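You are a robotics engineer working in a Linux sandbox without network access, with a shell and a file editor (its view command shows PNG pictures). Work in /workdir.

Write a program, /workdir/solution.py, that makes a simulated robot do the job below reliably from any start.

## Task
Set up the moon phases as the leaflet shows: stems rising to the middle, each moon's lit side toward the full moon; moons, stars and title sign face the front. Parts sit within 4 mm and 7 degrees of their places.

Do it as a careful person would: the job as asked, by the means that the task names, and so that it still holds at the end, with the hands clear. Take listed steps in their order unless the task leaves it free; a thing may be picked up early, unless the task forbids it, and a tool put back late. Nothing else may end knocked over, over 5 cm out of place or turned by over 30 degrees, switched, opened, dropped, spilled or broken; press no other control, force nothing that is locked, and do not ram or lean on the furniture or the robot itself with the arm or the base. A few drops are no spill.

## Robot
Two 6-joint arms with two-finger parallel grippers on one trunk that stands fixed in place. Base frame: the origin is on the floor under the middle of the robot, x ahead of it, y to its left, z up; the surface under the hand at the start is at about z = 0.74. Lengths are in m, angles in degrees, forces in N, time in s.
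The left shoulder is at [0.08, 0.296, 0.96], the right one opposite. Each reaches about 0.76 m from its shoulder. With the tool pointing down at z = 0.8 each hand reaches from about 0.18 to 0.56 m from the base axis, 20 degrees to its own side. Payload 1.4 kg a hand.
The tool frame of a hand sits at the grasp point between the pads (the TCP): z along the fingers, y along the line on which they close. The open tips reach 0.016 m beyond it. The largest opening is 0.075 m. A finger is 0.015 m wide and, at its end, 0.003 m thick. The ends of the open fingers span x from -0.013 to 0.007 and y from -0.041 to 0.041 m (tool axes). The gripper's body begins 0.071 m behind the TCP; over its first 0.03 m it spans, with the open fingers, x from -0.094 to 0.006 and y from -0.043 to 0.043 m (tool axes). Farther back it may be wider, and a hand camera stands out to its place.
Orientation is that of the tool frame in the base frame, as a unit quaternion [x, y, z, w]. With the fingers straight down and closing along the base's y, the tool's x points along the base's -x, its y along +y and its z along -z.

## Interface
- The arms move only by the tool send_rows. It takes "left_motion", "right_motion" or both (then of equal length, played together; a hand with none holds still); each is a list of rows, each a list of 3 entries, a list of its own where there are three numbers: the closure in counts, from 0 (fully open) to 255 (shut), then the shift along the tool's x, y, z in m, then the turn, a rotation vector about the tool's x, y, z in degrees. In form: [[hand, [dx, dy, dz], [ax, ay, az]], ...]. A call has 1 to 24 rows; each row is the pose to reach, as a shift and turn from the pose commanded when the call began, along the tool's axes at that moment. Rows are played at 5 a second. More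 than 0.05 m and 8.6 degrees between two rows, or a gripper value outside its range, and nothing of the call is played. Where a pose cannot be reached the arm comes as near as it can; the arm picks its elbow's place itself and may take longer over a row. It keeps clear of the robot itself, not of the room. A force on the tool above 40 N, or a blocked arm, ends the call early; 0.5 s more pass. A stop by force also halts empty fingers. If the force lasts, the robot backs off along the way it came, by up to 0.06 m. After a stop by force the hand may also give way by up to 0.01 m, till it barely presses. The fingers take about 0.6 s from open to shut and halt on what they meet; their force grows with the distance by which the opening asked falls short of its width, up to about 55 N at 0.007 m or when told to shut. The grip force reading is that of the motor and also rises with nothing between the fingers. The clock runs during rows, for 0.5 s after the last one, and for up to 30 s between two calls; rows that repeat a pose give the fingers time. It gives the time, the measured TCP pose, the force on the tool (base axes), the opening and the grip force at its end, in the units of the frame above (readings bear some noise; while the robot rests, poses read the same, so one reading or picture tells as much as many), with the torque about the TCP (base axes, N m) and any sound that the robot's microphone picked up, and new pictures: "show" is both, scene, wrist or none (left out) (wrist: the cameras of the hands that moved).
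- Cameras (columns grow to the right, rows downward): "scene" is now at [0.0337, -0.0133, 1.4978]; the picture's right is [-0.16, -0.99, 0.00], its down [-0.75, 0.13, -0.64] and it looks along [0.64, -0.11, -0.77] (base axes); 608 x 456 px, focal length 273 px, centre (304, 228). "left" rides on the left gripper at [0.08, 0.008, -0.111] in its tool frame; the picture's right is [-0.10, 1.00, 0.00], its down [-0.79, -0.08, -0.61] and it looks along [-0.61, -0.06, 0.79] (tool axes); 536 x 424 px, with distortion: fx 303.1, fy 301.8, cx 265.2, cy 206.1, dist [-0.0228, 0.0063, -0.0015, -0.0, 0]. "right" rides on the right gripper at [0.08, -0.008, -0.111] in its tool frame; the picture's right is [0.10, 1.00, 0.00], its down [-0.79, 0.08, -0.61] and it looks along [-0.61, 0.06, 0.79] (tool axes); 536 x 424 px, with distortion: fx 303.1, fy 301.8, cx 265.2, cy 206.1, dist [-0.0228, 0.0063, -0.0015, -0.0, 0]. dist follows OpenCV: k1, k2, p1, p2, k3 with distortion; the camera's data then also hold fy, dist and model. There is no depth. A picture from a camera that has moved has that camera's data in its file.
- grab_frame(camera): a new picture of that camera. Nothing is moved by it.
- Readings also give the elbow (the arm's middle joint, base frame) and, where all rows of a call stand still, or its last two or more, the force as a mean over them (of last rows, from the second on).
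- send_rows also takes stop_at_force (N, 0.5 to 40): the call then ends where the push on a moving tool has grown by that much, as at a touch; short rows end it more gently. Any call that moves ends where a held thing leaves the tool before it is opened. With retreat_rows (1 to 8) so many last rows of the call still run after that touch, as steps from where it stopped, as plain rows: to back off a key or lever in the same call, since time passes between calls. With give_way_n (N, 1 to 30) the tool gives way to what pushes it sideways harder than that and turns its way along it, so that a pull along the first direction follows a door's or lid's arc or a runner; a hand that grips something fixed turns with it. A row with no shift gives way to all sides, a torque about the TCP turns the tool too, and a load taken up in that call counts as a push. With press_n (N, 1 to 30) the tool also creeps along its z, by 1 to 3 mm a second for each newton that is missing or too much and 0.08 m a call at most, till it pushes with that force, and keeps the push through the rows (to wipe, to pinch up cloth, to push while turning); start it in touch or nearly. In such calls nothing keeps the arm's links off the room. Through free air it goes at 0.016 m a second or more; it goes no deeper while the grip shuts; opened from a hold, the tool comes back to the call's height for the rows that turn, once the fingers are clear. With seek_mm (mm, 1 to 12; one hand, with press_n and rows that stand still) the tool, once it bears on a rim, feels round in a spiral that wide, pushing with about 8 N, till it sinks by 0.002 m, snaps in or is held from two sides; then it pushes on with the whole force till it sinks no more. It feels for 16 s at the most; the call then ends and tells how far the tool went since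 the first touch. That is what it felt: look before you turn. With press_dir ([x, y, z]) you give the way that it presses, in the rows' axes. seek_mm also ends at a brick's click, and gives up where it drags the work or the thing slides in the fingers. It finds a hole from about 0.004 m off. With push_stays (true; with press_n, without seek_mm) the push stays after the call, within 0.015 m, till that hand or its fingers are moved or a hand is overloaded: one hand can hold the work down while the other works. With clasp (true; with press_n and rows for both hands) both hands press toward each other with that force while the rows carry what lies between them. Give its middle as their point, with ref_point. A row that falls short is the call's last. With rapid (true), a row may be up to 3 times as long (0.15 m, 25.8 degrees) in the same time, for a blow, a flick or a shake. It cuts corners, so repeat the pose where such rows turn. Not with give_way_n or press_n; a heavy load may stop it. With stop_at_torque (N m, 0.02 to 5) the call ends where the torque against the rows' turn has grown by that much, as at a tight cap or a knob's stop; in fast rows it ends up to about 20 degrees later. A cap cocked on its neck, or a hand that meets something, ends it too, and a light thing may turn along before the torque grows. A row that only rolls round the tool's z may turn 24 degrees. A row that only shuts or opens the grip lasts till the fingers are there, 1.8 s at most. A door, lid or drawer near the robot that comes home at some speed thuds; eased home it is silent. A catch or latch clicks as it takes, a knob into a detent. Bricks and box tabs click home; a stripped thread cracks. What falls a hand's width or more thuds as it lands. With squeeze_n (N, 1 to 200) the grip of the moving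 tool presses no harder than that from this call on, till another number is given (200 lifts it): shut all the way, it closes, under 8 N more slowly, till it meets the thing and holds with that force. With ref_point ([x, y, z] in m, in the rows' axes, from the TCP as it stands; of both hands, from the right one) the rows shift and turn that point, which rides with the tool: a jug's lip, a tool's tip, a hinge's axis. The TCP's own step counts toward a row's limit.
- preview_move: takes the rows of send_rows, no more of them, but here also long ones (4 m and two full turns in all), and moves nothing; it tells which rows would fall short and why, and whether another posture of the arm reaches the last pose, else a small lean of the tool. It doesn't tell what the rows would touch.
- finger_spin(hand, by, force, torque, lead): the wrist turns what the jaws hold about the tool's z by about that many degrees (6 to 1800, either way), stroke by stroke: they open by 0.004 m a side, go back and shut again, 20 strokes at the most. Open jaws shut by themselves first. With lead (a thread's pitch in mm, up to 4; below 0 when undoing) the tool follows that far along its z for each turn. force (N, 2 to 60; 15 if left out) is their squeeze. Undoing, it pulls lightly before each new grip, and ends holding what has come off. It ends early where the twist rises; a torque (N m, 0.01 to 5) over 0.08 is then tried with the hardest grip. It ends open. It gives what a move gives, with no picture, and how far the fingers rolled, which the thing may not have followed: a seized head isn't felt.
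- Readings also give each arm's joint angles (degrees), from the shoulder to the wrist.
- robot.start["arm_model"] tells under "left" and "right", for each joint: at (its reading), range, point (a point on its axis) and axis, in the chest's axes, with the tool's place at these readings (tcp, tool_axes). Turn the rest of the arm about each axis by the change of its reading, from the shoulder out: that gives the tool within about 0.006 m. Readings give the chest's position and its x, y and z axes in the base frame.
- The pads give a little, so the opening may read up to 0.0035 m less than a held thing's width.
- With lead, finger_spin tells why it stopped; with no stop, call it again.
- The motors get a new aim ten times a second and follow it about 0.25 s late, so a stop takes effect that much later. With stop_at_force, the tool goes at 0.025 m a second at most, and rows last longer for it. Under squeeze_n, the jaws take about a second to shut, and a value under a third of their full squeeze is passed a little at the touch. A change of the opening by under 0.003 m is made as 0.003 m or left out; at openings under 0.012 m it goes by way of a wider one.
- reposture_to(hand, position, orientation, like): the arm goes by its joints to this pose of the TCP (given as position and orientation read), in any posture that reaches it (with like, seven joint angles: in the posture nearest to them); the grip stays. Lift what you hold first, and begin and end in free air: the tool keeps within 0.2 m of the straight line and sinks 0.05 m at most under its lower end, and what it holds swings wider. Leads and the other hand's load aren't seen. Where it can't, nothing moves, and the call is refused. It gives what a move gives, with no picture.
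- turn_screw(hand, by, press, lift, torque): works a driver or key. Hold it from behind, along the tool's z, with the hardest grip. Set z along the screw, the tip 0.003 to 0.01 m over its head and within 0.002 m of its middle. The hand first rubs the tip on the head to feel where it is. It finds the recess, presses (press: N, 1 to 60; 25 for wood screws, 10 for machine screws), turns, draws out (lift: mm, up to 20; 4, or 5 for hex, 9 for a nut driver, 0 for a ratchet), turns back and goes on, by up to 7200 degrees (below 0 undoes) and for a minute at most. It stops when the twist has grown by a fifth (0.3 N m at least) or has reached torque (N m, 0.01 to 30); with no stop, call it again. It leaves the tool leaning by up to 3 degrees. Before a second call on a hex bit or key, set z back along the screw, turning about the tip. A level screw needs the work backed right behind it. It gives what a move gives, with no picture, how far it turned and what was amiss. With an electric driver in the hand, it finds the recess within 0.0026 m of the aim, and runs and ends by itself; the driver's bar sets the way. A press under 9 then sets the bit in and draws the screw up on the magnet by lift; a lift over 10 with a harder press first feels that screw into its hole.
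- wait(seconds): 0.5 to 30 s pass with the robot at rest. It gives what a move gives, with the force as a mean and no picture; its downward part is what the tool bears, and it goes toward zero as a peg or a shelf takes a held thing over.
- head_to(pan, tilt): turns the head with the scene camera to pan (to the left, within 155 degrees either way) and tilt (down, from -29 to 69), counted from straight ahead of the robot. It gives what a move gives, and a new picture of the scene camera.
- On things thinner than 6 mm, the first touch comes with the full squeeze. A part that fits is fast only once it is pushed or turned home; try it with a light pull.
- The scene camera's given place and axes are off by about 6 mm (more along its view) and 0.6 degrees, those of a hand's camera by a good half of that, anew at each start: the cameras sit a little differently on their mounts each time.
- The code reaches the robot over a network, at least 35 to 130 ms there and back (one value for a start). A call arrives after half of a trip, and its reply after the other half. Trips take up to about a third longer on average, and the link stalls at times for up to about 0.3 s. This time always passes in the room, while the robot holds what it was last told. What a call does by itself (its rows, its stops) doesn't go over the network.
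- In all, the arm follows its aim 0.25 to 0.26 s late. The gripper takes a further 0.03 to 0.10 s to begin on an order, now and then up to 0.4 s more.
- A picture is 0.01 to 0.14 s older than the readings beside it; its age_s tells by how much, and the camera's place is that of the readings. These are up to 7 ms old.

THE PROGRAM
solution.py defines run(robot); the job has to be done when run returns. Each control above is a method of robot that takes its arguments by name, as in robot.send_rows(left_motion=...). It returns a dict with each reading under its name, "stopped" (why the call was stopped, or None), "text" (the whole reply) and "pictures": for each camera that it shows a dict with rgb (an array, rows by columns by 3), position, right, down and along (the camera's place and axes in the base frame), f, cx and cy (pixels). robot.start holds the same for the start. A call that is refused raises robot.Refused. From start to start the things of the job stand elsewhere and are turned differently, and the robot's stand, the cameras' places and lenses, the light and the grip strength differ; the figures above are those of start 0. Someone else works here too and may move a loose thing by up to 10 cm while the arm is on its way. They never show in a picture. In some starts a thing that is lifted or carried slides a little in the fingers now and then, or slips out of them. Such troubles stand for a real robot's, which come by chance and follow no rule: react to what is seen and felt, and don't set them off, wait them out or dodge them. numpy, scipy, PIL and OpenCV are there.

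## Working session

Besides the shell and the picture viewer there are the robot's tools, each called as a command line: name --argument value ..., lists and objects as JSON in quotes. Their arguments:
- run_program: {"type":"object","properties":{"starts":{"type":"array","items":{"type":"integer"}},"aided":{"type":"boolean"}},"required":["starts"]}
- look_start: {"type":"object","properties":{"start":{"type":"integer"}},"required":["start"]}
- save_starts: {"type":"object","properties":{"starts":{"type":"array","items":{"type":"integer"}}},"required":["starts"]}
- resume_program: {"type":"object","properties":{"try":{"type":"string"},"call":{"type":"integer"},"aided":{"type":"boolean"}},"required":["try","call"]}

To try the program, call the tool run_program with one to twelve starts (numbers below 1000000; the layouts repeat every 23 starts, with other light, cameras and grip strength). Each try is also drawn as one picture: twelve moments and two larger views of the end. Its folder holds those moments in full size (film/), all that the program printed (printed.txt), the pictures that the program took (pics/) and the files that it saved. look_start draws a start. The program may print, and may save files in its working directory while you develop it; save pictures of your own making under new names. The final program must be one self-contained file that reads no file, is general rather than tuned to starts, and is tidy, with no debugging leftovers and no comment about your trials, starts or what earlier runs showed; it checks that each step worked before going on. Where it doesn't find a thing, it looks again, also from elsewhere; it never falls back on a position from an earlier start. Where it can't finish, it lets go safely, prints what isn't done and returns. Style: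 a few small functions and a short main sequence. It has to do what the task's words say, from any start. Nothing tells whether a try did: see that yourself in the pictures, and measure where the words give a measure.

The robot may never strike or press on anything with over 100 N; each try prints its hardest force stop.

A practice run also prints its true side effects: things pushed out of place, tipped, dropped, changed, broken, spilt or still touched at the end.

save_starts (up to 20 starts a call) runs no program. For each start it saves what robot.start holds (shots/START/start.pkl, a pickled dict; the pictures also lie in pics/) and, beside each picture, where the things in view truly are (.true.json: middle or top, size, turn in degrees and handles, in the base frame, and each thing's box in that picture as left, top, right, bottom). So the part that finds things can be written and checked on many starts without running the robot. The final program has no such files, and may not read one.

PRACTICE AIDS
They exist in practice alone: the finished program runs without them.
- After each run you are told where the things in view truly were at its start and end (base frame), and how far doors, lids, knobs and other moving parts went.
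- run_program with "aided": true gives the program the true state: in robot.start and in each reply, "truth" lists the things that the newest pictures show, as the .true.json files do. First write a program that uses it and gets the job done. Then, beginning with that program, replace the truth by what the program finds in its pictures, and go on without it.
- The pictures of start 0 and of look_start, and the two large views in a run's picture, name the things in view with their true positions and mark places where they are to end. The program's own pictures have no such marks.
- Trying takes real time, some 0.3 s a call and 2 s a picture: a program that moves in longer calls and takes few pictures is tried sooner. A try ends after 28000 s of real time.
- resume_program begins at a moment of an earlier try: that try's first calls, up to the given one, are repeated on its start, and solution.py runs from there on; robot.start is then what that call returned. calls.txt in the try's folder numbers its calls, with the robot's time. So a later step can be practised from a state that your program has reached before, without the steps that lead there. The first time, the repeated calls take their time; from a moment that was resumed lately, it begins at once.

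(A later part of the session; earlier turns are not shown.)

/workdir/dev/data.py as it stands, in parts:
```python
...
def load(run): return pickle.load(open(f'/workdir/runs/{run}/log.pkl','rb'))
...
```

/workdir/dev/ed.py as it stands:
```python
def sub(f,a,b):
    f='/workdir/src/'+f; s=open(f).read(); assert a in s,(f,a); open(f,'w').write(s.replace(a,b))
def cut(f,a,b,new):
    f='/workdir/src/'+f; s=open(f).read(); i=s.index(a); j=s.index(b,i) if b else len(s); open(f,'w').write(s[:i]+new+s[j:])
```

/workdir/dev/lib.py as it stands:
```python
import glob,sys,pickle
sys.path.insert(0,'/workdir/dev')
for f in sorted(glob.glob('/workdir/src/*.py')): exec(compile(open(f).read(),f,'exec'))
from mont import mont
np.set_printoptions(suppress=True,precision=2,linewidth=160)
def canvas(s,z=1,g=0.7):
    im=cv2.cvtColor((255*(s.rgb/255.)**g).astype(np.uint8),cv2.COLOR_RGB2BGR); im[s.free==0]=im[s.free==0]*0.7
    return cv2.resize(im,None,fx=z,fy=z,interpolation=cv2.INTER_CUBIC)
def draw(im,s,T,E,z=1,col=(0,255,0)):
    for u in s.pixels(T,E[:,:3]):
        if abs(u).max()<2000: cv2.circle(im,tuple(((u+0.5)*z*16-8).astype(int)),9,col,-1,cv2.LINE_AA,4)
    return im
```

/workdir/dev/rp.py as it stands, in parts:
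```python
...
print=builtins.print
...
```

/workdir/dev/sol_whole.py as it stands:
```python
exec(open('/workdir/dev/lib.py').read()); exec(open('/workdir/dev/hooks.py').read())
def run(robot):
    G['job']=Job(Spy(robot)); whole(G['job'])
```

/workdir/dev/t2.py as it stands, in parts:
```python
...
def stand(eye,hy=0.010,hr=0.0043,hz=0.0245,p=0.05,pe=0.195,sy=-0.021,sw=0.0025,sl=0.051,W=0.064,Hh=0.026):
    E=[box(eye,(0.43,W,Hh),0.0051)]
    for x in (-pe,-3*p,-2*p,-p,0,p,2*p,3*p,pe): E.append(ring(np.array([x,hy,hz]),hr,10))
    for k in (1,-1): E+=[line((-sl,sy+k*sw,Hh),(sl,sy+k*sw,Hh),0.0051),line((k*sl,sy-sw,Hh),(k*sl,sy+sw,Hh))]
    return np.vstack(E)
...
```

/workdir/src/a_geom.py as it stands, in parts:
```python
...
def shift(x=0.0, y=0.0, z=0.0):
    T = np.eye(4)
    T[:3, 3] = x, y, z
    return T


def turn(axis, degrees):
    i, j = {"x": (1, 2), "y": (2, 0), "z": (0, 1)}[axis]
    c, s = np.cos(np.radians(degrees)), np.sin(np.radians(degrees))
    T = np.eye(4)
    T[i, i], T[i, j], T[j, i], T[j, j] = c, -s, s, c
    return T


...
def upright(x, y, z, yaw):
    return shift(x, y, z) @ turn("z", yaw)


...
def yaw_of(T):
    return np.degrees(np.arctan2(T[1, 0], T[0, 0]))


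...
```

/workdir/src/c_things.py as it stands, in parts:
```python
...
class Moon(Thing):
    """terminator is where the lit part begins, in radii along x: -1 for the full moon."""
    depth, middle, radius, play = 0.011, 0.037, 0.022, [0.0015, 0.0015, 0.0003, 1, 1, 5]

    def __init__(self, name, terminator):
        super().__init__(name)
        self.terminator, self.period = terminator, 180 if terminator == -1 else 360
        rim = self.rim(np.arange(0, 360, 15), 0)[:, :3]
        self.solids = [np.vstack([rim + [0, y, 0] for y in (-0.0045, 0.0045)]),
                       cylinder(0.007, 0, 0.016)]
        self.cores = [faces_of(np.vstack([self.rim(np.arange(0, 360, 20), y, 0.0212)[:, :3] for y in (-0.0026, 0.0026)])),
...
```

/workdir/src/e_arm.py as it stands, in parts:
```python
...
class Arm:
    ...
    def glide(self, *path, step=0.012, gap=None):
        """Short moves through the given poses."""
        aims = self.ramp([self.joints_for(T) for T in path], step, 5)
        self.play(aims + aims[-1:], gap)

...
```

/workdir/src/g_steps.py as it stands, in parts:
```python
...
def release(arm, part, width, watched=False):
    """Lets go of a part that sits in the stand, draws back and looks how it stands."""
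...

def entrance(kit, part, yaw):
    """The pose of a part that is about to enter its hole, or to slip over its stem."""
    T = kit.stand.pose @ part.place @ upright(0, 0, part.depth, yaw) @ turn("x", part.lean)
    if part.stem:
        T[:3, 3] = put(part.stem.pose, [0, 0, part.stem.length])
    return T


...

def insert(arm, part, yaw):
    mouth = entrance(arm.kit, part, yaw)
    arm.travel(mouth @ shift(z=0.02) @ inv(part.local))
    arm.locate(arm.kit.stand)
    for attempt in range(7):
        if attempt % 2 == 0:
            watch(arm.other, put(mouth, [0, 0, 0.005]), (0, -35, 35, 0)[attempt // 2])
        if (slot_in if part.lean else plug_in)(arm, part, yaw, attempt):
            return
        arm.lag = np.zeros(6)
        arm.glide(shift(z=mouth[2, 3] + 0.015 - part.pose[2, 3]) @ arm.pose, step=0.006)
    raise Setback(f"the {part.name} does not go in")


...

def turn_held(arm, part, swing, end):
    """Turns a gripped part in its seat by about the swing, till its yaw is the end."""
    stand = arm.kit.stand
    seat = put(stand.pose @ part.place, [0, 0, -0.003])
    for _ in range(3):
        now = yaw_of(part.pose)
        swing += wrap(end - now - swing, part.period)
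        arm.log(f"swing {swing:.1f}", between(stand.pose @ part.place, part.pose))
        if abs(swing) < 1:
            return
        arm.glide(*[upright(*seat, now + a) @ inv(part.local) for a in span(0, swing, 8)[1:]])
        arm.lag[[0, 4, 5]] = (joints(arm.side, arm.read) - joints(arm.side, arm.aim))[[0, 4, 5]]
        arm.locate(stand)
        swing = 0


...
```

```bash
cd /workdir && cat > /tmp/e.py <<'EOF'
exec(open('/workdir/dev/ed.py').read())
sub('c_things.py','depth, middle, radius, play = 0.011, 0.037, 0.022, [0.0015, 0.0015, 0.0003, 1, 1, 5]','depth, middle, radius, play = 0.0125, 0.037, 0.022, [0.0015, 0.0015, 0.0003, 1.5, 2, 5]')
sub('g_steps.py','''def entrance(kit''','''def right_up(arm, part):
    """A moon that is heavier on its lit side sags that way, so it is levered a little to its dark side."""
    if part.stem and part.terminator >= 0:
        seat = upright(*put(arm.kit.stand.pose @ part.place, [0, 0, -0.004]), yaw_of(part.pose))
        for out, lean in ((0.0035, 6), (0.001, 3)):
            arm.glide(seat @ shift(-out) @ turn("y", -lean) @ inv(part.local), step=0.002)


def entrance(kit''')
sub('g_steps.py','''    insert(arm, part, yaw)
    release(''','''    insert(arm, part, yaw)
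    right_up(arm, part)
    release(''')
sub('g_steps.py','''            turn_held(arm, part, swing, end)
''','''            turn_held(arm, part, swing, end)
            right_up(arm, part)
''')
EOF
python /tmp/e.py && cp dev/sol_whole.py solution.py
```

```text
(no output)
```

run_program --starts '[1,4,6,11,14,15]' --aided true

```text
start 1: the program ran to its end; ended at 1145 s after 837 calls; force stops 0; side effects: none; picture: runs/028_start1/film.png
truly, at the start (base frame, m): slate stand middle [0.524, 0.004, 0.753], turned -106.0 degrees; shortest stem middle [0.377, -0.344, 0.769], turned 106.0 degrees; crescent moon middle [0.504, 0.308, 0.783], turned -81.0 degrees; short stem middle [0.424, -0.273, 0.78], turned 106.0 degrees; half moon middle [0.614, 0.382, 0.783], turned 99.0 degrees; tall stem middle [0.517, -0.361, 0.791], turned 106.0 degrees; gibbous moon middle [0.434, 0.368, 0.783], turned -81.0 degrees; tallest stem middle [0.502, -0.308, 0.802], turned 106.0 degrees; full moon middle [0.552, 0.387, 0.783], turned -81.0 degrees; tall stem middle [0.455, -0.379, 0.791], turned 106.0 degrees; gibbous moon middle [0.565, 0.308, 0.783], turned 99.0 degrees; short stem middle [0.486, -0.255, 0.78], turned 106.0 degrees; half moon middle [0.447, 0.289, 0.783], turned 99.0 degrees; shortest stem middle [0.361, -0.292, 0.769], turned 106.0 degrees; crescent moon middle [0.491, 0.387, 0.783], turned -81.0 degrees; star pin middle [0.392, -0.397, 0.772], turned -74.0 degrees
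truly, at the end (base frame, m): slate stand middle [0.424, 0.04, 0.753], turned -67.0 degrees; shortest stem middle [0.491, -0.094, 0.773], turned 123.0 degrees; crescent moon middle [0.376, 0.181, 0.815], turned -67.0 degrees; half moon middle [0.395, 0.134, 0.837], turned -66.0 degrees; tall stem middle [0.414, 0.09, 0.795], turned 152.0 degrees; gibbous moon middle [0.415, 0.089, 0.859], turned -67.0 degrees; tallest stem middle [0.433, 0.044, 0.806], turned 152.0 degrees; full moon middle [0.433, 0.044, 0.88], turned -68.0 degrees; tall stem middle [0.452, -0.003, 0.795], turned 163.0 degrees; gibbous moon middle [0.452, -0.002, 0.858], turned 112.0 degrees; short stem middle [0.395, 0.136, 0.784], turned 76.0 degrees; half moon middle [0.471, -0.047, 0.837], turned 113.0 degrees; shortest stem middle [0.376, 0.182, 0.773], turned 152.0 degrees; crescent moon middle [0.49, -0.093, 0.815], turned 112.0 degrees; star pin middle [0.508, -0.136, 0.776], turned -68.0 degrees; star pin middle [0.358, 0.224, 0.776], turned -67.0 degrees
[310/836] CHECK ['gibbous moon 1.6mm yaw 0 tilt 3', 'half moon 1.7mm yaw 0 tilt 4', 'half moon 2.1mm yaw 1 tilt 4', 'cre

start 4: the program ran to its end; ended at 1428 s after 1005 calls; force stops 0; side effects: moon plate is still touched; picture: runs/028_start4/film.png
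truly, at the start (base frame, m): slate stand middle [0.475, 0.069, 0.753], turned -88.0 degrees; crescent moon middle [0.465, 0.357, 0.783], turned 143.0 degrees; short stem middle [0.558, -0.195, 0.78], turned 85.0 degrees; half moon middle [0.587, 0.442, 0.783], turned 98.0 degrees; tall stem middle [0.614, -0.311, 0.791], turned 85.0 degrees; gibbous moon middle [0.406, 0.433, 0.783], turned -82.0 degrees; tallest stem middle [0.618, -0.256, 0.802], turned 85.0 degrees; full moon middle [0.525, 0.449, 0.783], turned -82.0 degrees; tall stem middle [0.549, -0.305, 0.791], turned 85.0 degrees; gibbous moon middle [0.536, 0.37, 0.783], turned 98.0 degrees; short stem middle [0.623, -0.201, 0.78], turned 85.0 degrees; half moon middle [0.417, 0.354, 0.783], turned 98.0 degrees; shortest stem middle [0.494, -0.19, 0.769], turned 85.0 degrees; crescent moon middle [0.449, 0.424, 0.783], turned -83.0 degrees; star pin middle [0.484, -0.299, 0.772], turned -95.0 degrees; star pin middle [0.554, -0.25, 0.772], turned -95.0 degrees
truly, at the end (base frame, m): slate stand middle [0.437, 0.066, 0.753], turned -58.0 degrees; shortest stem middle [0.525, -0.056, 0.773], turned 91.0 degrees; crescent moon middle [0.523, -0.055, 0.815], turned 142.0 degrees; short stem middle [0.499, -0.013, 0.784], turned 98.0 degrees; half moon middle [0.394, 0.155, 0.837], turned -58.0 degrees; gibbous moon middle [0.42, 0.114, 0.858], turned -57.0 degrees; tallest stem middle [0.446, 0.071, 0.806], turned 123.0 degrees; full moon middle [0.446, 0.071, 0.88], turned -58.0 degrees; tall stem middle [0.473, 0.029, 0.795], turned 126.0 degrees; gibbous moon middle [0.471, 0.03, 0.859], turned 122.0 degrees; half moon middle [0.497, -0.012, 0.837], turned 122.0 degrees; crescent moon middle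 [0.367, 0.197, 0.815], turned -57.0 degrees; star pin middle [0.549, -0.094, 0.776], turned -92.0 degrees; star pin middle [0.343, 0.237, 0.776], turned 122.0 degrees; title sign middle [0.242, -0.38, 1.057], turned 158.0 degrees; moon rack middle [0.5, 0.41, 0.752], turned -82.0 degrees
truly, parts that move: lounge door latch bolt slides from 0 (shut) to 12 (open) mm: -0 at the start, -0 to -0 on the way, -0 at the end
[335/935] SETBACK no grip turns the star to the front
[335/944] SETBACK no grip turns the star to the front
[335/953] LOST giving up
[342/970] SETBACK the left arm was stopped: out of reach
[343/983] SETBACK the left arm was stopped: out of reach
[344/996] SETBACK the left arm was stopped: out of reach
[344/1005] LOST giving up
[344/1005] LOST giving up

start 6: the program ran to its end; ended at 621 s after 445 calls; force stops 0; side effects: moon is still touched; picture: runs/028_start6/film.png
truly, at the start (base frame, m): slate stand middle [0.514, 0.024, 0.753], turned -99.0 degrees; shortest stem middle [0.428, -0.346, 0.769], turned 100.0 degrees; crescent moon middle [0.43, 0.324, 0.783], turned -93.0 degrees; short stem middle [0.482, -0.28, 0.78], turned 100.0 degrees; half moon middle [0.552, 0.374, 0.783], turned 87.0 degrees; tall stem middle [0.566, -0.377, 0.791], turned 100.0 degrees; gibbous moon middle [0.373, 0.397, 0.783], turned -93.0 degrees; tallest stem middle [0.556, -0.323, 0.802], turned 100.0 degrees; full moon middle [0.493, 0.391, 0.783], turned -93.0 degrees; tall stem middle [0.502, -0.389, 0.791], turned 100.0 degrees; gibbous moon middle [0.489, 0.311, 0.783], turned 87.0 degrees; short stem middle [0.546, -0.269, 0.78], turned 100.0 degrees; half moon middle [0.37, 0.317, 0.783], turned 87.0 degrees;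 shortest stem middle [0.418, -0.292, 0.769], turned 100.0 degrees; crescent moon middle [0.434, 0.404, 0.783], turned -93.0 degrees; star pin middle [0.438, -0.4, 0.772], turned -80.0 degrees
truly, at the end (base frame, m): slate stand middle [0.408, 0.012, 0.753], turned -77.0 degrees; shortest stem middle [0.451, -0.132, 0.773], turned 133.0 degrees; crescent moon middle [0.429, 0.324, 0.783], turned -93.0 degrees; short stem middle [0.44, -0.083, 0.784], turned 133.0 degrees; half moon middle [0.552, 0.373, 0.783], turned 88.0 degrees; tall stem middle [0.407, 0.063, 0.795], turned 153.0 degrees; gibbous moon middle [0.277, 0.386, 1.047], turned -158.0 degrees; tallest stem middle [0.418, 0.015, 0.806], turned 142.0 degrees; full moon middle [0.418, 0.015, 0.88], turned -78.0 degrees; tall stem middle [0.429, -0.034, 0.795], turned 99.0 degrees; gibbous moon middle [0.429, -0.034, 0.858], turned 103.0 degrees; short stem middle [0.396, 0.112, 0.784], turned 143.0 degrees; half moon middle [0.369, 0.316, 0.783], turned 87.0 degrees; shortest stem middle [0.385, 0.161, 0.773], turned 164.0 degrees; crescent moon middle [0.433, 0.404, 0.783], turned -93.0 degrees; star pin middle [0.438, -0.4, 0.772], turned -80.0 degrees
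[157/415] SETBACK the right arm was stopped: out of reach
[158/426] SETBACK the right arm was stopped: out of reach
[159/437] SETBACK the right arm was stopped: out of reach
[159/445] LOST giving up
[159/445] LOST giving up

start 11: the program ran to its end; ended at 1271 s after 919 calls; force stops 0; side effects: none; picture: runs/028_start11/film.png
truly, at the start (base frame, m): slate stand middle [0.481, -0.078, 0.753], turned -85.0 degrees; shortest stem middle [0.392, -0.425, 0.769], turned 92.0 degrees; crescent moon middle [0.488, 0.221, 0.783], turned -76.0 degrees; short stem middle [0.455, -0.368, 0.78], turned 92.0 degrees; half moon middle [0.591, 0.304, 0.783], turned 104.0 degrees; tall stem middle [0.524, -0.476, 0.791], turned 92.0 degrees; gibbous moon middle [0.413, 0.274, 0.783], turned -76.0 degrees; tallest stem middle [0.522, -0.421, 0.802], turned 92.0 degrees; full moon middle [0.529, 0.304, 0.783], turned -76.0 degrees; tall stem middle [0.459, -0.478, 0.791], turned 92.0 degrees; gibbous moon middle [0.549, 0.226, 0.783], turned 104.0 degrees; short stem middle [0.52, -0.366, 0.78], turned 92.0 degrees; half moon middle [0.432, 0.197, 0.783], turned 104.0 degrees; shortest stem middle [0.39, -0.37, 0.769], turned 92.0 degrees; crescent moon middle [0.468, 0.299, 0.783], turned -76.0 degrees; star pin middle [0.394, -0.48, 0.772], turned -88.0 degrees
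truly, at the end (base frame, m): slate stand middle [0.403, 0.03, 0.753], turned -64.0 degrees; shortest stem middle [0.477, -0.1, 0.773], turned 175.0 degrees; crescent moon middle [0.476, -0.099, 0.815], turned 115.0 degrees; short stem middle [0.455, -0.055, 0.784], turned 120.0 degrees; half moon middle [0.37, 0.123, 0.837], turned -64.0 degrees; tall stem middle [0.39, 0.08, 0.795], turned 155.0 degrees; gibbous moon middle [0.392, 0.079, 0.859], turned -64.0 degrees; tallest stem middle [0.412, 0.035, 0.806], turned 155.0 degrees; full moon middle [0.412, 0.035, 0.88], turned -64.0 degrees; tall stem middle [0.434, -0.01, 0.795], turned 157.0 degrees; gibbous moon middle [0.433, -0.009, 0.859], turned 115.0 degrees; short stem middle [0.369, 0.125, 0.784], turned 81.0 degrees; half moon middle [0.454, -0.054, 0.837], turned 116.0 degrees; shortest stem middle [0.348, 0.169, 0.773], turned 158.0 degrees; crescent moon middle [0.348, 0.167, 0.815], turned -62.0 degrees; star pin middle [0.497, -0.141, 0.776], turned -64.0 degrees
[333/869] SETBACK the left arm was stopped: out of reach
[346/918] CHECK ['gibbous moon 1.8mm yaw -1 tilt 4', 'gibbous moon 2.0mm yaw 0 tilt 4', 'half moon 2.4mm yaw 0 tilt 4',

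start 14: the program ran to its end; ended at 1388 s after 983 calls; force stops 0; side effects: moon plate is still touched; picture: runs/028_start14/film.png
truly, at the start (base frame, m): slate stand middle [0.512, 0.048, 0.753], turned -76.0 degrees; shortest stem middle [0.338, -0.289, 0.769], turned 96.0 degrees; crescent moon middle [0.467, 0.341, 0.783], turned 70.0 degrees; short stem middle [0.396, -0.227, 0.78], turned 96.0 degrees; half moon middle [0.559, 0.458, 0.783], turned 114.0 degrees; tall stem middle [0.473, -0.329, 0.791], turned 96.0 degrees; gibbous moon middle [0.388, 0.399, 0.783], turned -66.0 degrees; tallest stem middle [0.467, -0.275, 0.802], turned 96.0 degrees; full moon middle [0.498, 0.448, 0.783], turned -66.0 degrees; tall stem middle [0.409, -0.337, 0.791], turned 96.0 degrees; gibbous moon middle [0.534, 0.39, 0.783], turned 149.0 degrees; short stem middle [0.461, -0.22, 0.78], turned 96.0 degrees; half moon middle [0.402, 0.333, 0.783], turned 138.0 degrees; shortest stem middle [0.332, -0.235, 0.769], turned 96.0 degrees; crescent moon middle [0.439, 0.433, 0.783], turned -66.0 degrees; star pin middle [0.344, -0.344, 0.772], turned -84.0 degrees
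truly, at the end (base frame, m): slate stand middle [0.464, 0.109, 0.753], turned -46.0 degrees; shortest stem middle [0.576, 0.009, 0.773], turned 159.0 degrees; crescent moon middle [0.575, 0.01, 0.815], turned 80.0 degrees; short stem middle [0.541, 0.045, 0.784], turned 169.0 degrees; half moon middle [0.539, 0.045, 0.837], turned 134.0 degrees; tall stem middle [0.437, 0.152, 0.795], turned 154.0 degrees; gibbous moon middle [0.437, 0.152, 0.858], turned -47.0 degrees; tallest stem middle [0.471, 0.116, 0.806], turned 134.0 degrees; full moon middle [0.472, 0.117, 0.88], turned -46.0 degrees; tall stem middle [0.506, 0.081, 0.795], turned 143.0 degrees; gibbous moon middle [0.504, 0.081, 0.859], turned 135.0 degrees; half moon middle [0.403, 0.187, 0.837], turned -47.0 degrees; crescent moon middle [0.368, 0.223, 0.815], turned -47.0 degrees; star pin middle [0.607, -0.024, 0.776], turned 81.0 degrees; star pin middle [0.336, 0.257, 0.776], turned -46.0 degrees; title sign middle [0.246, -0.378, 1.056], turned 159.0 degrees
[323/910] SETBACK no grip turns the star to the front
[323/919] SETBACK no grip turns the star to the front
[323/928] LOST giving up
[330/948] SETBACK the left arm was stopped: out of reach
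[331/961] SETBACK the left arm was stopped: out of reach
[332/974] SETBACK the left arm was stopped: out of reach
[332/983] LOST giving up
[332/983] LOST giving up

start 15: the program ran to its end; ended at 1354 s after 959 calls; force stops 0; side effects: none; picture: runs/028_start15/film.png
truly, at the start (base frame, m): slate stand middle [0.522, -0.041, 0.753], turned 103.0 degrees; shortest stem middle [0.428, -0.392, 0.769], turned 87.0 degrees; crescent moon middle [0.474, 0.272, 0.783], turned -97.0 degrees; short stem middle [0.496, -0.341, 0.78], turned 87.0 degrees; half moon middle [0.6, 0.312, 0.783], turned 83.0 degrees; tall stem middle [0.554, -0.454, 0.791], turned 87.0 degrees; gibbous moon middle [0.423, 0.349, 0.783], turned -97.0 degrees; tallest stem middle [0.558, -0.399, 0.802], turned 87.0 degrees; full moon middle [0.542, 0.334, 0.783], turned -97.0 degrees; tall stem middle [0.489, -0.451, 0.791], turned 87.0 degrees; gibbous moon middle [0.532, 0.255, 0.783], turned 83.0 degrees; short stem middle [0.561, -0.344, 0.78], turned 87.0 degrees; half moon middle [0.413, 0.269, 0.783], turned 83.0 degrees; shortest stem middle [0.431, -0.337, 0.769], turned 87.0 degrees; crescent moon middle [0.484, 0.351, 0.783], turned -97.0 degrees; star pin middle [0.425, -0.447, 0.772], turned -93.0 degrees
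truly, at the end (base frame, m): slate stand middle [0.389, 0.01, 0.753], turned -72.0 degrees; shortest stem middle [0.445, -0.129, 0.773], turned 96.0 degrees; crescent moon middle [0.353, 0.154, 0.815], turned -71.0 degrees; short stem middle [0.429, -0.081, 0.784], turned 118.0 degrees; half moon middle [0.429, -0.08, 0.837], turned 107.0 degrees; tall stem middle [0.383, 0.061, 0.795], turned 138.0 degrees; gibbous moon middle [0.414, -0.034, 0.858], turned 108.0 degrees; tallest stem middle [0.398, 0.014, 0.806], turned 144.0 degrees; full moon middle [0.399, 0.013, 0.88], turned -73.0 degrees; tall stem middle [0.414, -0.034, 0.795], turned 139.0 degrees; gibbous moon middle [0.383, 0.061, 0.858], turned -72.0 degrees; short stem middle [0.367, 0.108, 0.784], turned 128.0 degrees; half moon middle [0.367, 0.107, 0.837], turned -72.0 degrees; shortest stem middle [0.352, 0.156, 0.773], turned 140.0 degrees; crescent moon middle [0.444, -0.128, 0.815], turned 110.0 degrees; star pin middle [0.459, -0.172, 0.776], turned -72.0 degrees
[12/43] SETBACK the stand does not follow
[336/958] CHECK ['half moon 2.1mm yaw -1 tilt 4', 'half moon 1.3mm yaw 0 tilt 4', 'crescent moon 1.8mm yaw 2 tilt 3', 'c
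```

```bash
cd /workdir; for s in 1 4 6 11 14 15; do echo == $s; grep -h -E "^route|SETBACK|CHECK|tight|LOST" runs/028_start$s/dbg/log.txt | cut -c1-330 | uniq | head -12; done
```

```text
== 1
route 12 21.45931426676525 [0.53 0.01] -106.89577538392973 [0.42 0.04] -66.89577538392973
route 2 0.44073581956790175 [0.43 0.04] -67.95099930211065 [0.43 0.04] -62.95099930211063
   tight way left -0.015584000963011747
CHECK ['gibbous moon 1.6mm yaw 0 tilt 3', 'half moon 1.7mm yaw 0 tilt 4', 'half moon 2.1mm yaw 1 tilt 4', 'crescent moon 2.2mm yaw -1 tilt 4', 'crescent moon 1.7mm yaw 0 tilt 3', 'star 389.8mm yaw -1 tilt 0', 'title sign unseen']
== 4
route 8 17.136829840171398 [0.48 0.07] -88.70119509180603 [0.44 0.07] -58.70119509180603
route 1 0.0 [0.44 0.07] -57.94388277826252 [0.44 0.07] -57.94388277826252
SETBACK no grip turns the crescent moon to the front
LOST giving up
   tight way right -0.003646791730147623
   tight way left -0.004348080460693647
SETBACK no grip turns the star to the front
LOST giving up
   tight way left -0.035918047473198884
SETBACK the left arm was stopped: out of reach
   tight way left -0.0081721815343145
   tight way left -0.02839325579563298
== 6
route 8 19.217948962023904 [0.52 0.02] -98.75476641840416 [0.42 0.01] -73.75476641840416
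route 2 0.1748302240753934 [0.42 0.01] -76.72918767395879 [0.42 0.01] -71.72918767395879
SETBACK the right arm was stopped: out of reach
LOST giving up
== 11
route 11 10.442007054907927 [ 0.48 -0.08] -85.31667485154082 [0.4  0.03] -65.31667485154082
route 1 0.0 [0.4  0.03] -64.10334829848193 [0.4  0.03] -64.10334829848193
   tight way left -0.011121736835021752
   tight way left -0.04074353517919964
SETBACK the left arm was stopped: out of reach
   tight way left -0.006564585866580534
CHECK ['gibbous moon 1.8mm yaw -1 tilt 4', 'gibbous moon 2.0mm yaw 0 tilt 4', 'half moon 2.4mm yaw 0 tilt 4', 'half moon 2.2mm yaw 0 tilt 4', 'crescent moon 2.3mm yaw -1 tilt 3', 'crescent moon 2.8mm yaw 2 tilt 5', 'star 389.9mm yaw 0 tilt 0', 'title sign unseen']
== 14
route 7 6.780288138407997 [0.52 0.04] -76.37531964939754 [0.47 0.1 ] -46.37531964939755
route 2 0.11794063168871993 [0.47 0.1 ] -46.33183843634686 [0.48 0.09] -46.33183843634686
SETBACK no grip turns the crescent moon to the front
LOST giving up
   tight way right -0.00582932145332536
   tight way left -0.01508654465542518
SETBACK no grip turns the star to the front
LOST giving up
   tight way left -0.024091148700608384
SETBACK the left arm was stopped: out of reach
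   tight way left -0.024746439398268386
SETBACK the left arm was stopped: out of reach
== 15
route 40 44.63637062831204 [ 0.52 -0.05] 102.16945919151897 [ 0.39 -0.  ] -72.83054080848103
SETBACK the stand does not follow
route 27 42.919549319617516 [0.5  0.01] 45.117116391850836 [ 0.38 -0.01] -74.88288360814917
route 1 0.0 [0.39 0.  ] -72.24986691766637 [0.39 0.  ] -72.24986691766637
   tight way left -0.013414188337438671
CHECK ['half moon 2.1mm yaw -1 tilt 4', 'half moon 1.3mm yaw 0 tilt 4', 'crescent moon 1.8mm yaw 2 tilt 3', 'crescent moon 1.9mm yaw 1 tilt 4', 'star 389.7mm yaw 0 tilt 0', 'title sign unseen']
```

View /workdir/runs/028_start14/film.png

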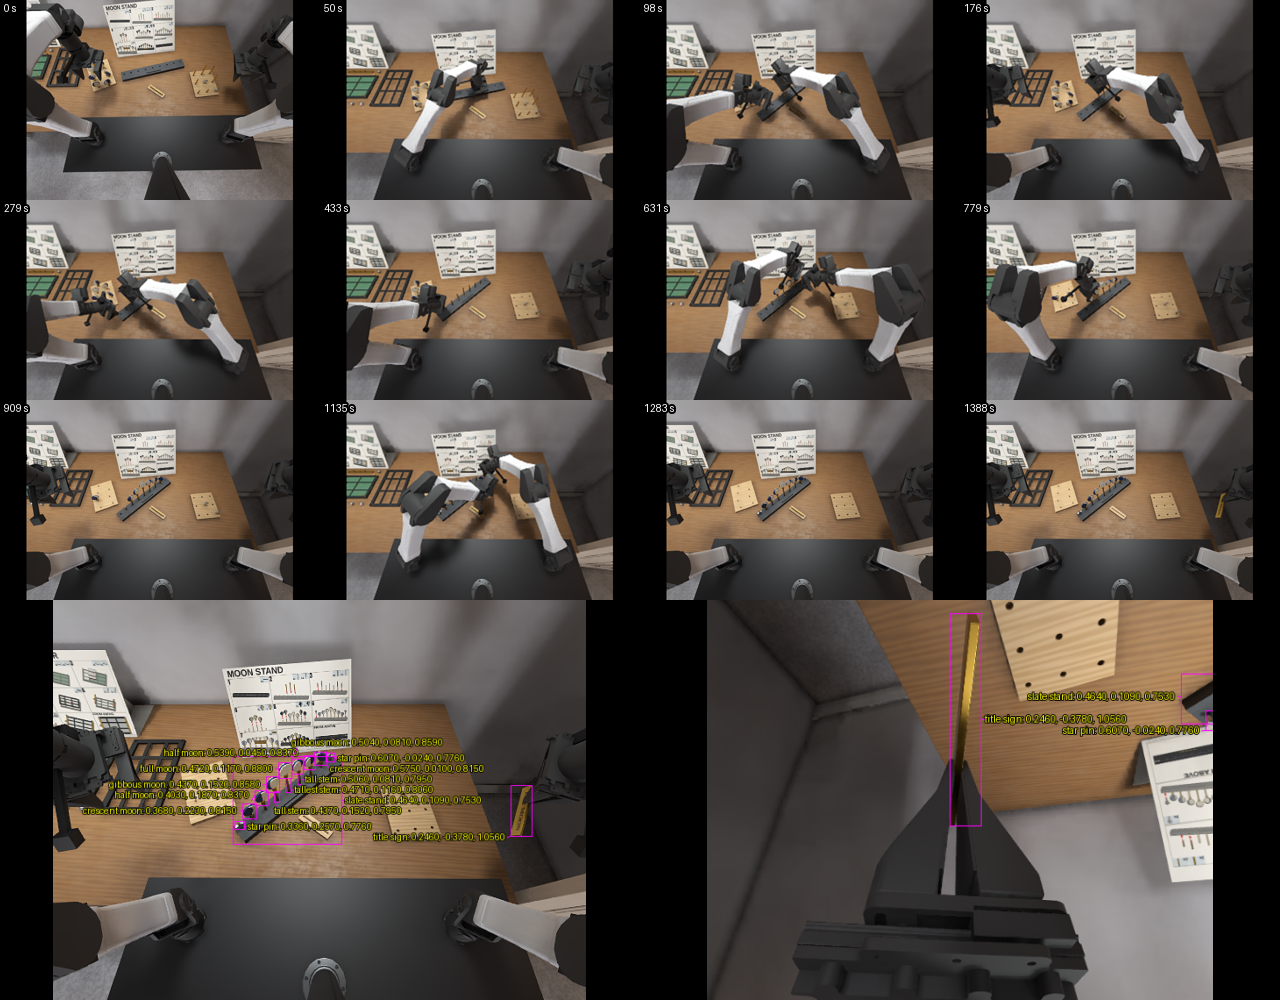

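```bash
cd /workdir && cat dev/t13.py dev/t18.py dev/data.py; python - <<'EOF'
import json,glob
for s in range(23):
    T=json.load(open(f'/workdir/shots/{s}/pics/000_scene.true.json'))
    T=T if isinstance(T,list) else T.get('things',T)
    print(s,[(t['name'][:9],[round(v,2) for v in t['centre'][:2]],t['yaw']) for t in T if any(k in t['name'] for k in ('stand','rack','block','sign'))])
EOF
```

```text
exec(open('/workdir/dev/lib.py').read())
exec(open('/workdir/dev/hooks.py').read())
import time,types
def fake(st):
    o=pickle.load(open(f'/workdir/shots/{st}/start.pkl','rb')); r=types.SimpleNamespace(start=o); j=Job(r)
    map_table(j.kit,Shot(o['pictures']['scene']))
    f=sorted(glob.glob(f'/workdir/runs/01[2-9]_start{st}/dbg/end.pkl'))
    if f and st!=10:
        old=restore(f[-1]).kit
        for a,b in zip(old.boards+[old.leaflet],j.kit.boards+[j.kit.leaflet]): b.local=a.local; b.points=a.points
    return j
def px(P): return np.c_[(0.6-P[:,1])/0.003,(0.8-P[:,0])/0.003].astype(np.int32)
def outline(im,T,size,col,w=1):
    P=put(T,np.array([(-1,-1,0),(1,-1,0),(1,1,0),(-1,1,0)])*np.array(size)/2); cv2.polylines(im,[px(P)],True,col,w)
if __name__=='__main__':
  ims=[]
  for st in map(int,sys.argv[1:]):
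    j=fake(st); k=j.kit; t0=time.time(); route,gain=stand_route(k); im=np.zeros((226,400,3),np.uint8)
    for T in route[::3]: outline(im,T,k.stand.size,(70,70,70))
    for b in k.boards: outline(im,b.pose,b.size,(255,255,255))
    outline(im,route[-1],k.stand.size,(0,255,0))
    if k.leaflet.known:
        for u in px(put(k.leaflet.pose,k.leaflet.points)): cv2.circle(im,tuple(u),1,(0,0,255))
    e=route[-1]; txt=f'{st}: n {len(route)} gain {gain:.1f} end {e[:2,3]} {yaw_of(e):.0f} awk {stand_costs(k,np.array([[*e[:2,3],yaw_of(e)]]))[1]} t {time.time()-t0:.1f}'
    while len(route)>2:
        try: a,g,c=plan_slide(j.arms,route)
        except Setback as x: txt+=' FAIL'; break
        txt+=f' | {a.name[0]} {c} x{g[0,3]:.2f} l{g[2,1]:.1f} t{lean_of(g@turn("y",180)):.0f}'
        if c<2: break
        route=route[c-1:]
    print(txt); cv2.putText(im,str(st),(3,14),0,0.5,(0,255,255),1); ims.append(im)
  cv2.imwrite('/workdir/v/a.png',mont(ims,4,1))
exec(open('/workdir/dev/rp.py').read())
j=restore('/workdir/runs/022_start2/dbg/c752.pkl'); k=j.kit; L,R=j.arms
for a in j.arms: a.error*=0
for b in k.boards[1:]+[k.leaflet]: b.local=shift(2)@b.local
star=k.stars[0]; cres=k.moons[5]; cl=k.moons[6]
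print(cres.place[0,3],star.place[0,3])
for yaw in (-100,-90,-80):
  for x in (0.30,0.33,0.36,0.39):
    row=[]
    for y in (-0.04,-0.02,0,0.02):
        k.stand.local=upright(x,y,TABLE,yaw)
        c=near(k.cloud(star),k.stand.pose@star.place)
        s=max((place_options(R,star,g,w,c)+(round(lean_of(g@turn('y',180))),)) for g,w in star.grips if abs(g[0,0]*1)>0 and g[1,1]>0)
        c=near(k.cloud(cres,cres.stem,cl),k.stand.pose@cres.place)
        m=max((place_options(L,cres,g,w,c)+(round(lean_of(g@turn('y',180))),)) for g,w in cres.grips[::2] if g[1,1]>0 or w>0.02)
        row.append('%5.2f %4d t%2d /%5.2f t%2d'%(s+m[::2]))
    print(yaw,x,' | '.join(row),flush=True)
import pickle, numpy as np, cv2
from scipy.spatial.transform import Rotation as Rot
def load(run): return pickle.load(open(f'/workdir/runs/{run}/log.pkl','rb'))
def pose(R,p):
    T=np.eye(4); T[:3,:3]=R; T[:3,3]=p; return T
def campose(pic): return pose(Rot.from_matrix(np.c_[pic['right'],pic['down'],pic['along']]).as_matrix(),pic['position'])
def toolpose(o,side): return pose(Rot.from_quat(o[side+'_orientation']).as_matrix(),o[side+'_position'])
def bright(rgb,g=0.55): return cv2.cvtColor((255*(rgb/255.)**g).astype(np.uint8),cv2.COLOR_RGB2BGR)
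0 [('slate sta', [0.51, -0.05], -82.0)]
1 [('slate sta', [0.52, 0.0], -106.0)]
2 [('slate sta', [0.47, -0.04], -90.0)]
3 [('slate sta', [0.56, -0.0], -78.0)]
4 [('slate sta', [0.47, 0.07], -88.0)]
5 [('slate sta', [0.4, 0.09], -17.0)]
6 [('slate sta', [0.51, 0.02], -99.0)]
7 [('slate sta', [0.4, 0.04], -21.0)]
8 [('slate sta', [0.28, -0.15], 86.0)]
9 [('slate sta', [0.34, 0.19], -75.0)]
10 [('slate sta', [0.49, -0.05], -95.0)]
11 [('slate sta', [0.48, -0.08], -85.0)]
12 [('slate sta', [0.56, -0.04], 89.0)]
13 [('slate sta', [0.24, -0.06], 106.0)]
14 [('slate sta', [0.51, 0.05], -76.0)]
15 [('slate sta', [0.52, -0.04], 103.0)]
16 [('slate sta', [0.34, 0.07], 84.0)]
17 [('slate sta', [0.28, 0.1], -96.0)]
18 [('slate sta', [0.49, 0.05], -92.0)]
19 [('slate sta', [0.42, -0.03], 15.0)]
20 [('slate sta', [0.44, 0.1], 13.0), ('title sig', [0.49, -0.07], -114.0)]
21 [('slate sta', [0.5, -0.03], -90.0)]
22 [('slate sta', [0.51, 0.05], -84.0), ('title sig', [0.35, 0.03], -87.0)]
```

```bash
cd /workdir && python dev/t13.py $(seq 0 22) >/dev/null 2>/tmp/err; tail -3 /tmp/err; cat dbg/log.txt | cut -c1-130
```

```text
0: n 9 gain 13.0 end [0.41 0.03] -68 awk [1.07] t 0.7 | r 9 x-0.00 l0.0 t0
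1: n 13 gain 21.8 end [0.42 0.04] -62 awk [0.86] t 0.5 | r 13 x0.01 l0.0 t20
2: n 6 gain 2.6 end [ 0.41 -0.01] -66 awk [3.44] t 0.6 | r 6 x0.00 l0.0 t0
3: n 10 gain 15.2 end [0.43 0.04] -63 awk [1.11] t 0.8 | l 10 x-0.04 l0.0 t30
4: n 8 gain 18.6 end [0.44 0.06] -54 awk [2.58] t 0.7 | l 8 x-0.00 l0.0 t0
5: n 12 gain 17.5 end [ 0.4  -0.02] -72 awk [2.4] t 0.5 | l 12 x-0.00 l0.0 t0
6: n 9 gain 19.5 end [0.42 0.01] -74 awk [0.64] t 0.6 | l 9 x-0.01 l0.0 t30
7: n 20 gain 14.2 end [ 0.35 -0.06] -91 awk [0.26] t 0.7 | l 20 x-0.00 l0.0 t0
8: n 41 gain 38.9 end [ 0.33 -0.05] -93 awk [0.87] t 0.5 | r 29 x-0.00 l0.0 t0 | l 13 x-0.00 l0.0 t0
9: n 14 gain 20.7 end [ 0.35 -0.01] -90 awk [0.03] t 0.6 | l 14 x-0.00 l0.0 t0
10: n 12 gain 4.8 end [0.42 0.04] -60 awk [2.23] t 0.6 | r 12 x0.00 l0.0 t10
11: n 11 gain 9.3 end [0.41 0.04] -60 awk [1.87] t 0.7 | r 11 x-0.00 l0.0 t0
12: n 49 gain 45.0 end [ 0.46 -0.04] -96 awk [3.8] t 0.7 | r 17 x-0.00 l-0.2 t14 | l 31 x0.00 l0.0 t0 | r 3 x0.00 l0.0 t10
13: n 49 gain 47.8 end [0.34 0.  ] -89 awk [0.38] t 0.6 | l 45 x0.00 l0.0 t0 | l 5 x-0.00 l0.0 t0
14: n 7 gain 6.0 end [0.47 0.1 ] -46 awk [3.08] t 0.5 | l 7 x-0.01 l0.0 t20
15: n 41 gain 43.9 end [ 0.38 -0.02] -78 awk [0.68] t 0.6 | r 35 x-0.01 l0.0 t30 | l 7 x-0.00 l0.0 t0
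16: n 41 gain 35.5 end [ 0.34 -0.05] -91 awk [0.16] t 0.6 | l 21 x0.01 l0.0 t30 | r 21 x0.00 l0.0 t0
17: n 6 gain 7.5 end [0.29 0.02] -91 awk [4.06] t 0.5 | l 6 x-0.00 l0.0 t0
18: n 7 gain 16.1 end [0.43 0.04] -63 awk [0.85] t 0.6 | l 7 x-0.00 l0.0 t0
19: n 24 gain 22.5 end [ 0.32 -0.08] -90 awk [1.69] t 0.7 | l 24 x-0.00 l0.0 t10
20: n 27 gain 38.2 end [ 0.36 -0.02] -87 awk [0.] t 0.6 | l 27 x-0.00 l0.0 t0
21: n 8 gain 6.5 end [ 0.4 -0. ] -71 awk [0.83] t 0.5 | r 8 x0.00 l0.0 t10
22: n 7 gain 22.6 end [0.48 0.07] -54 awk [2.77] t 0.6 | l 7 x-0.00 l0.0 t10
```

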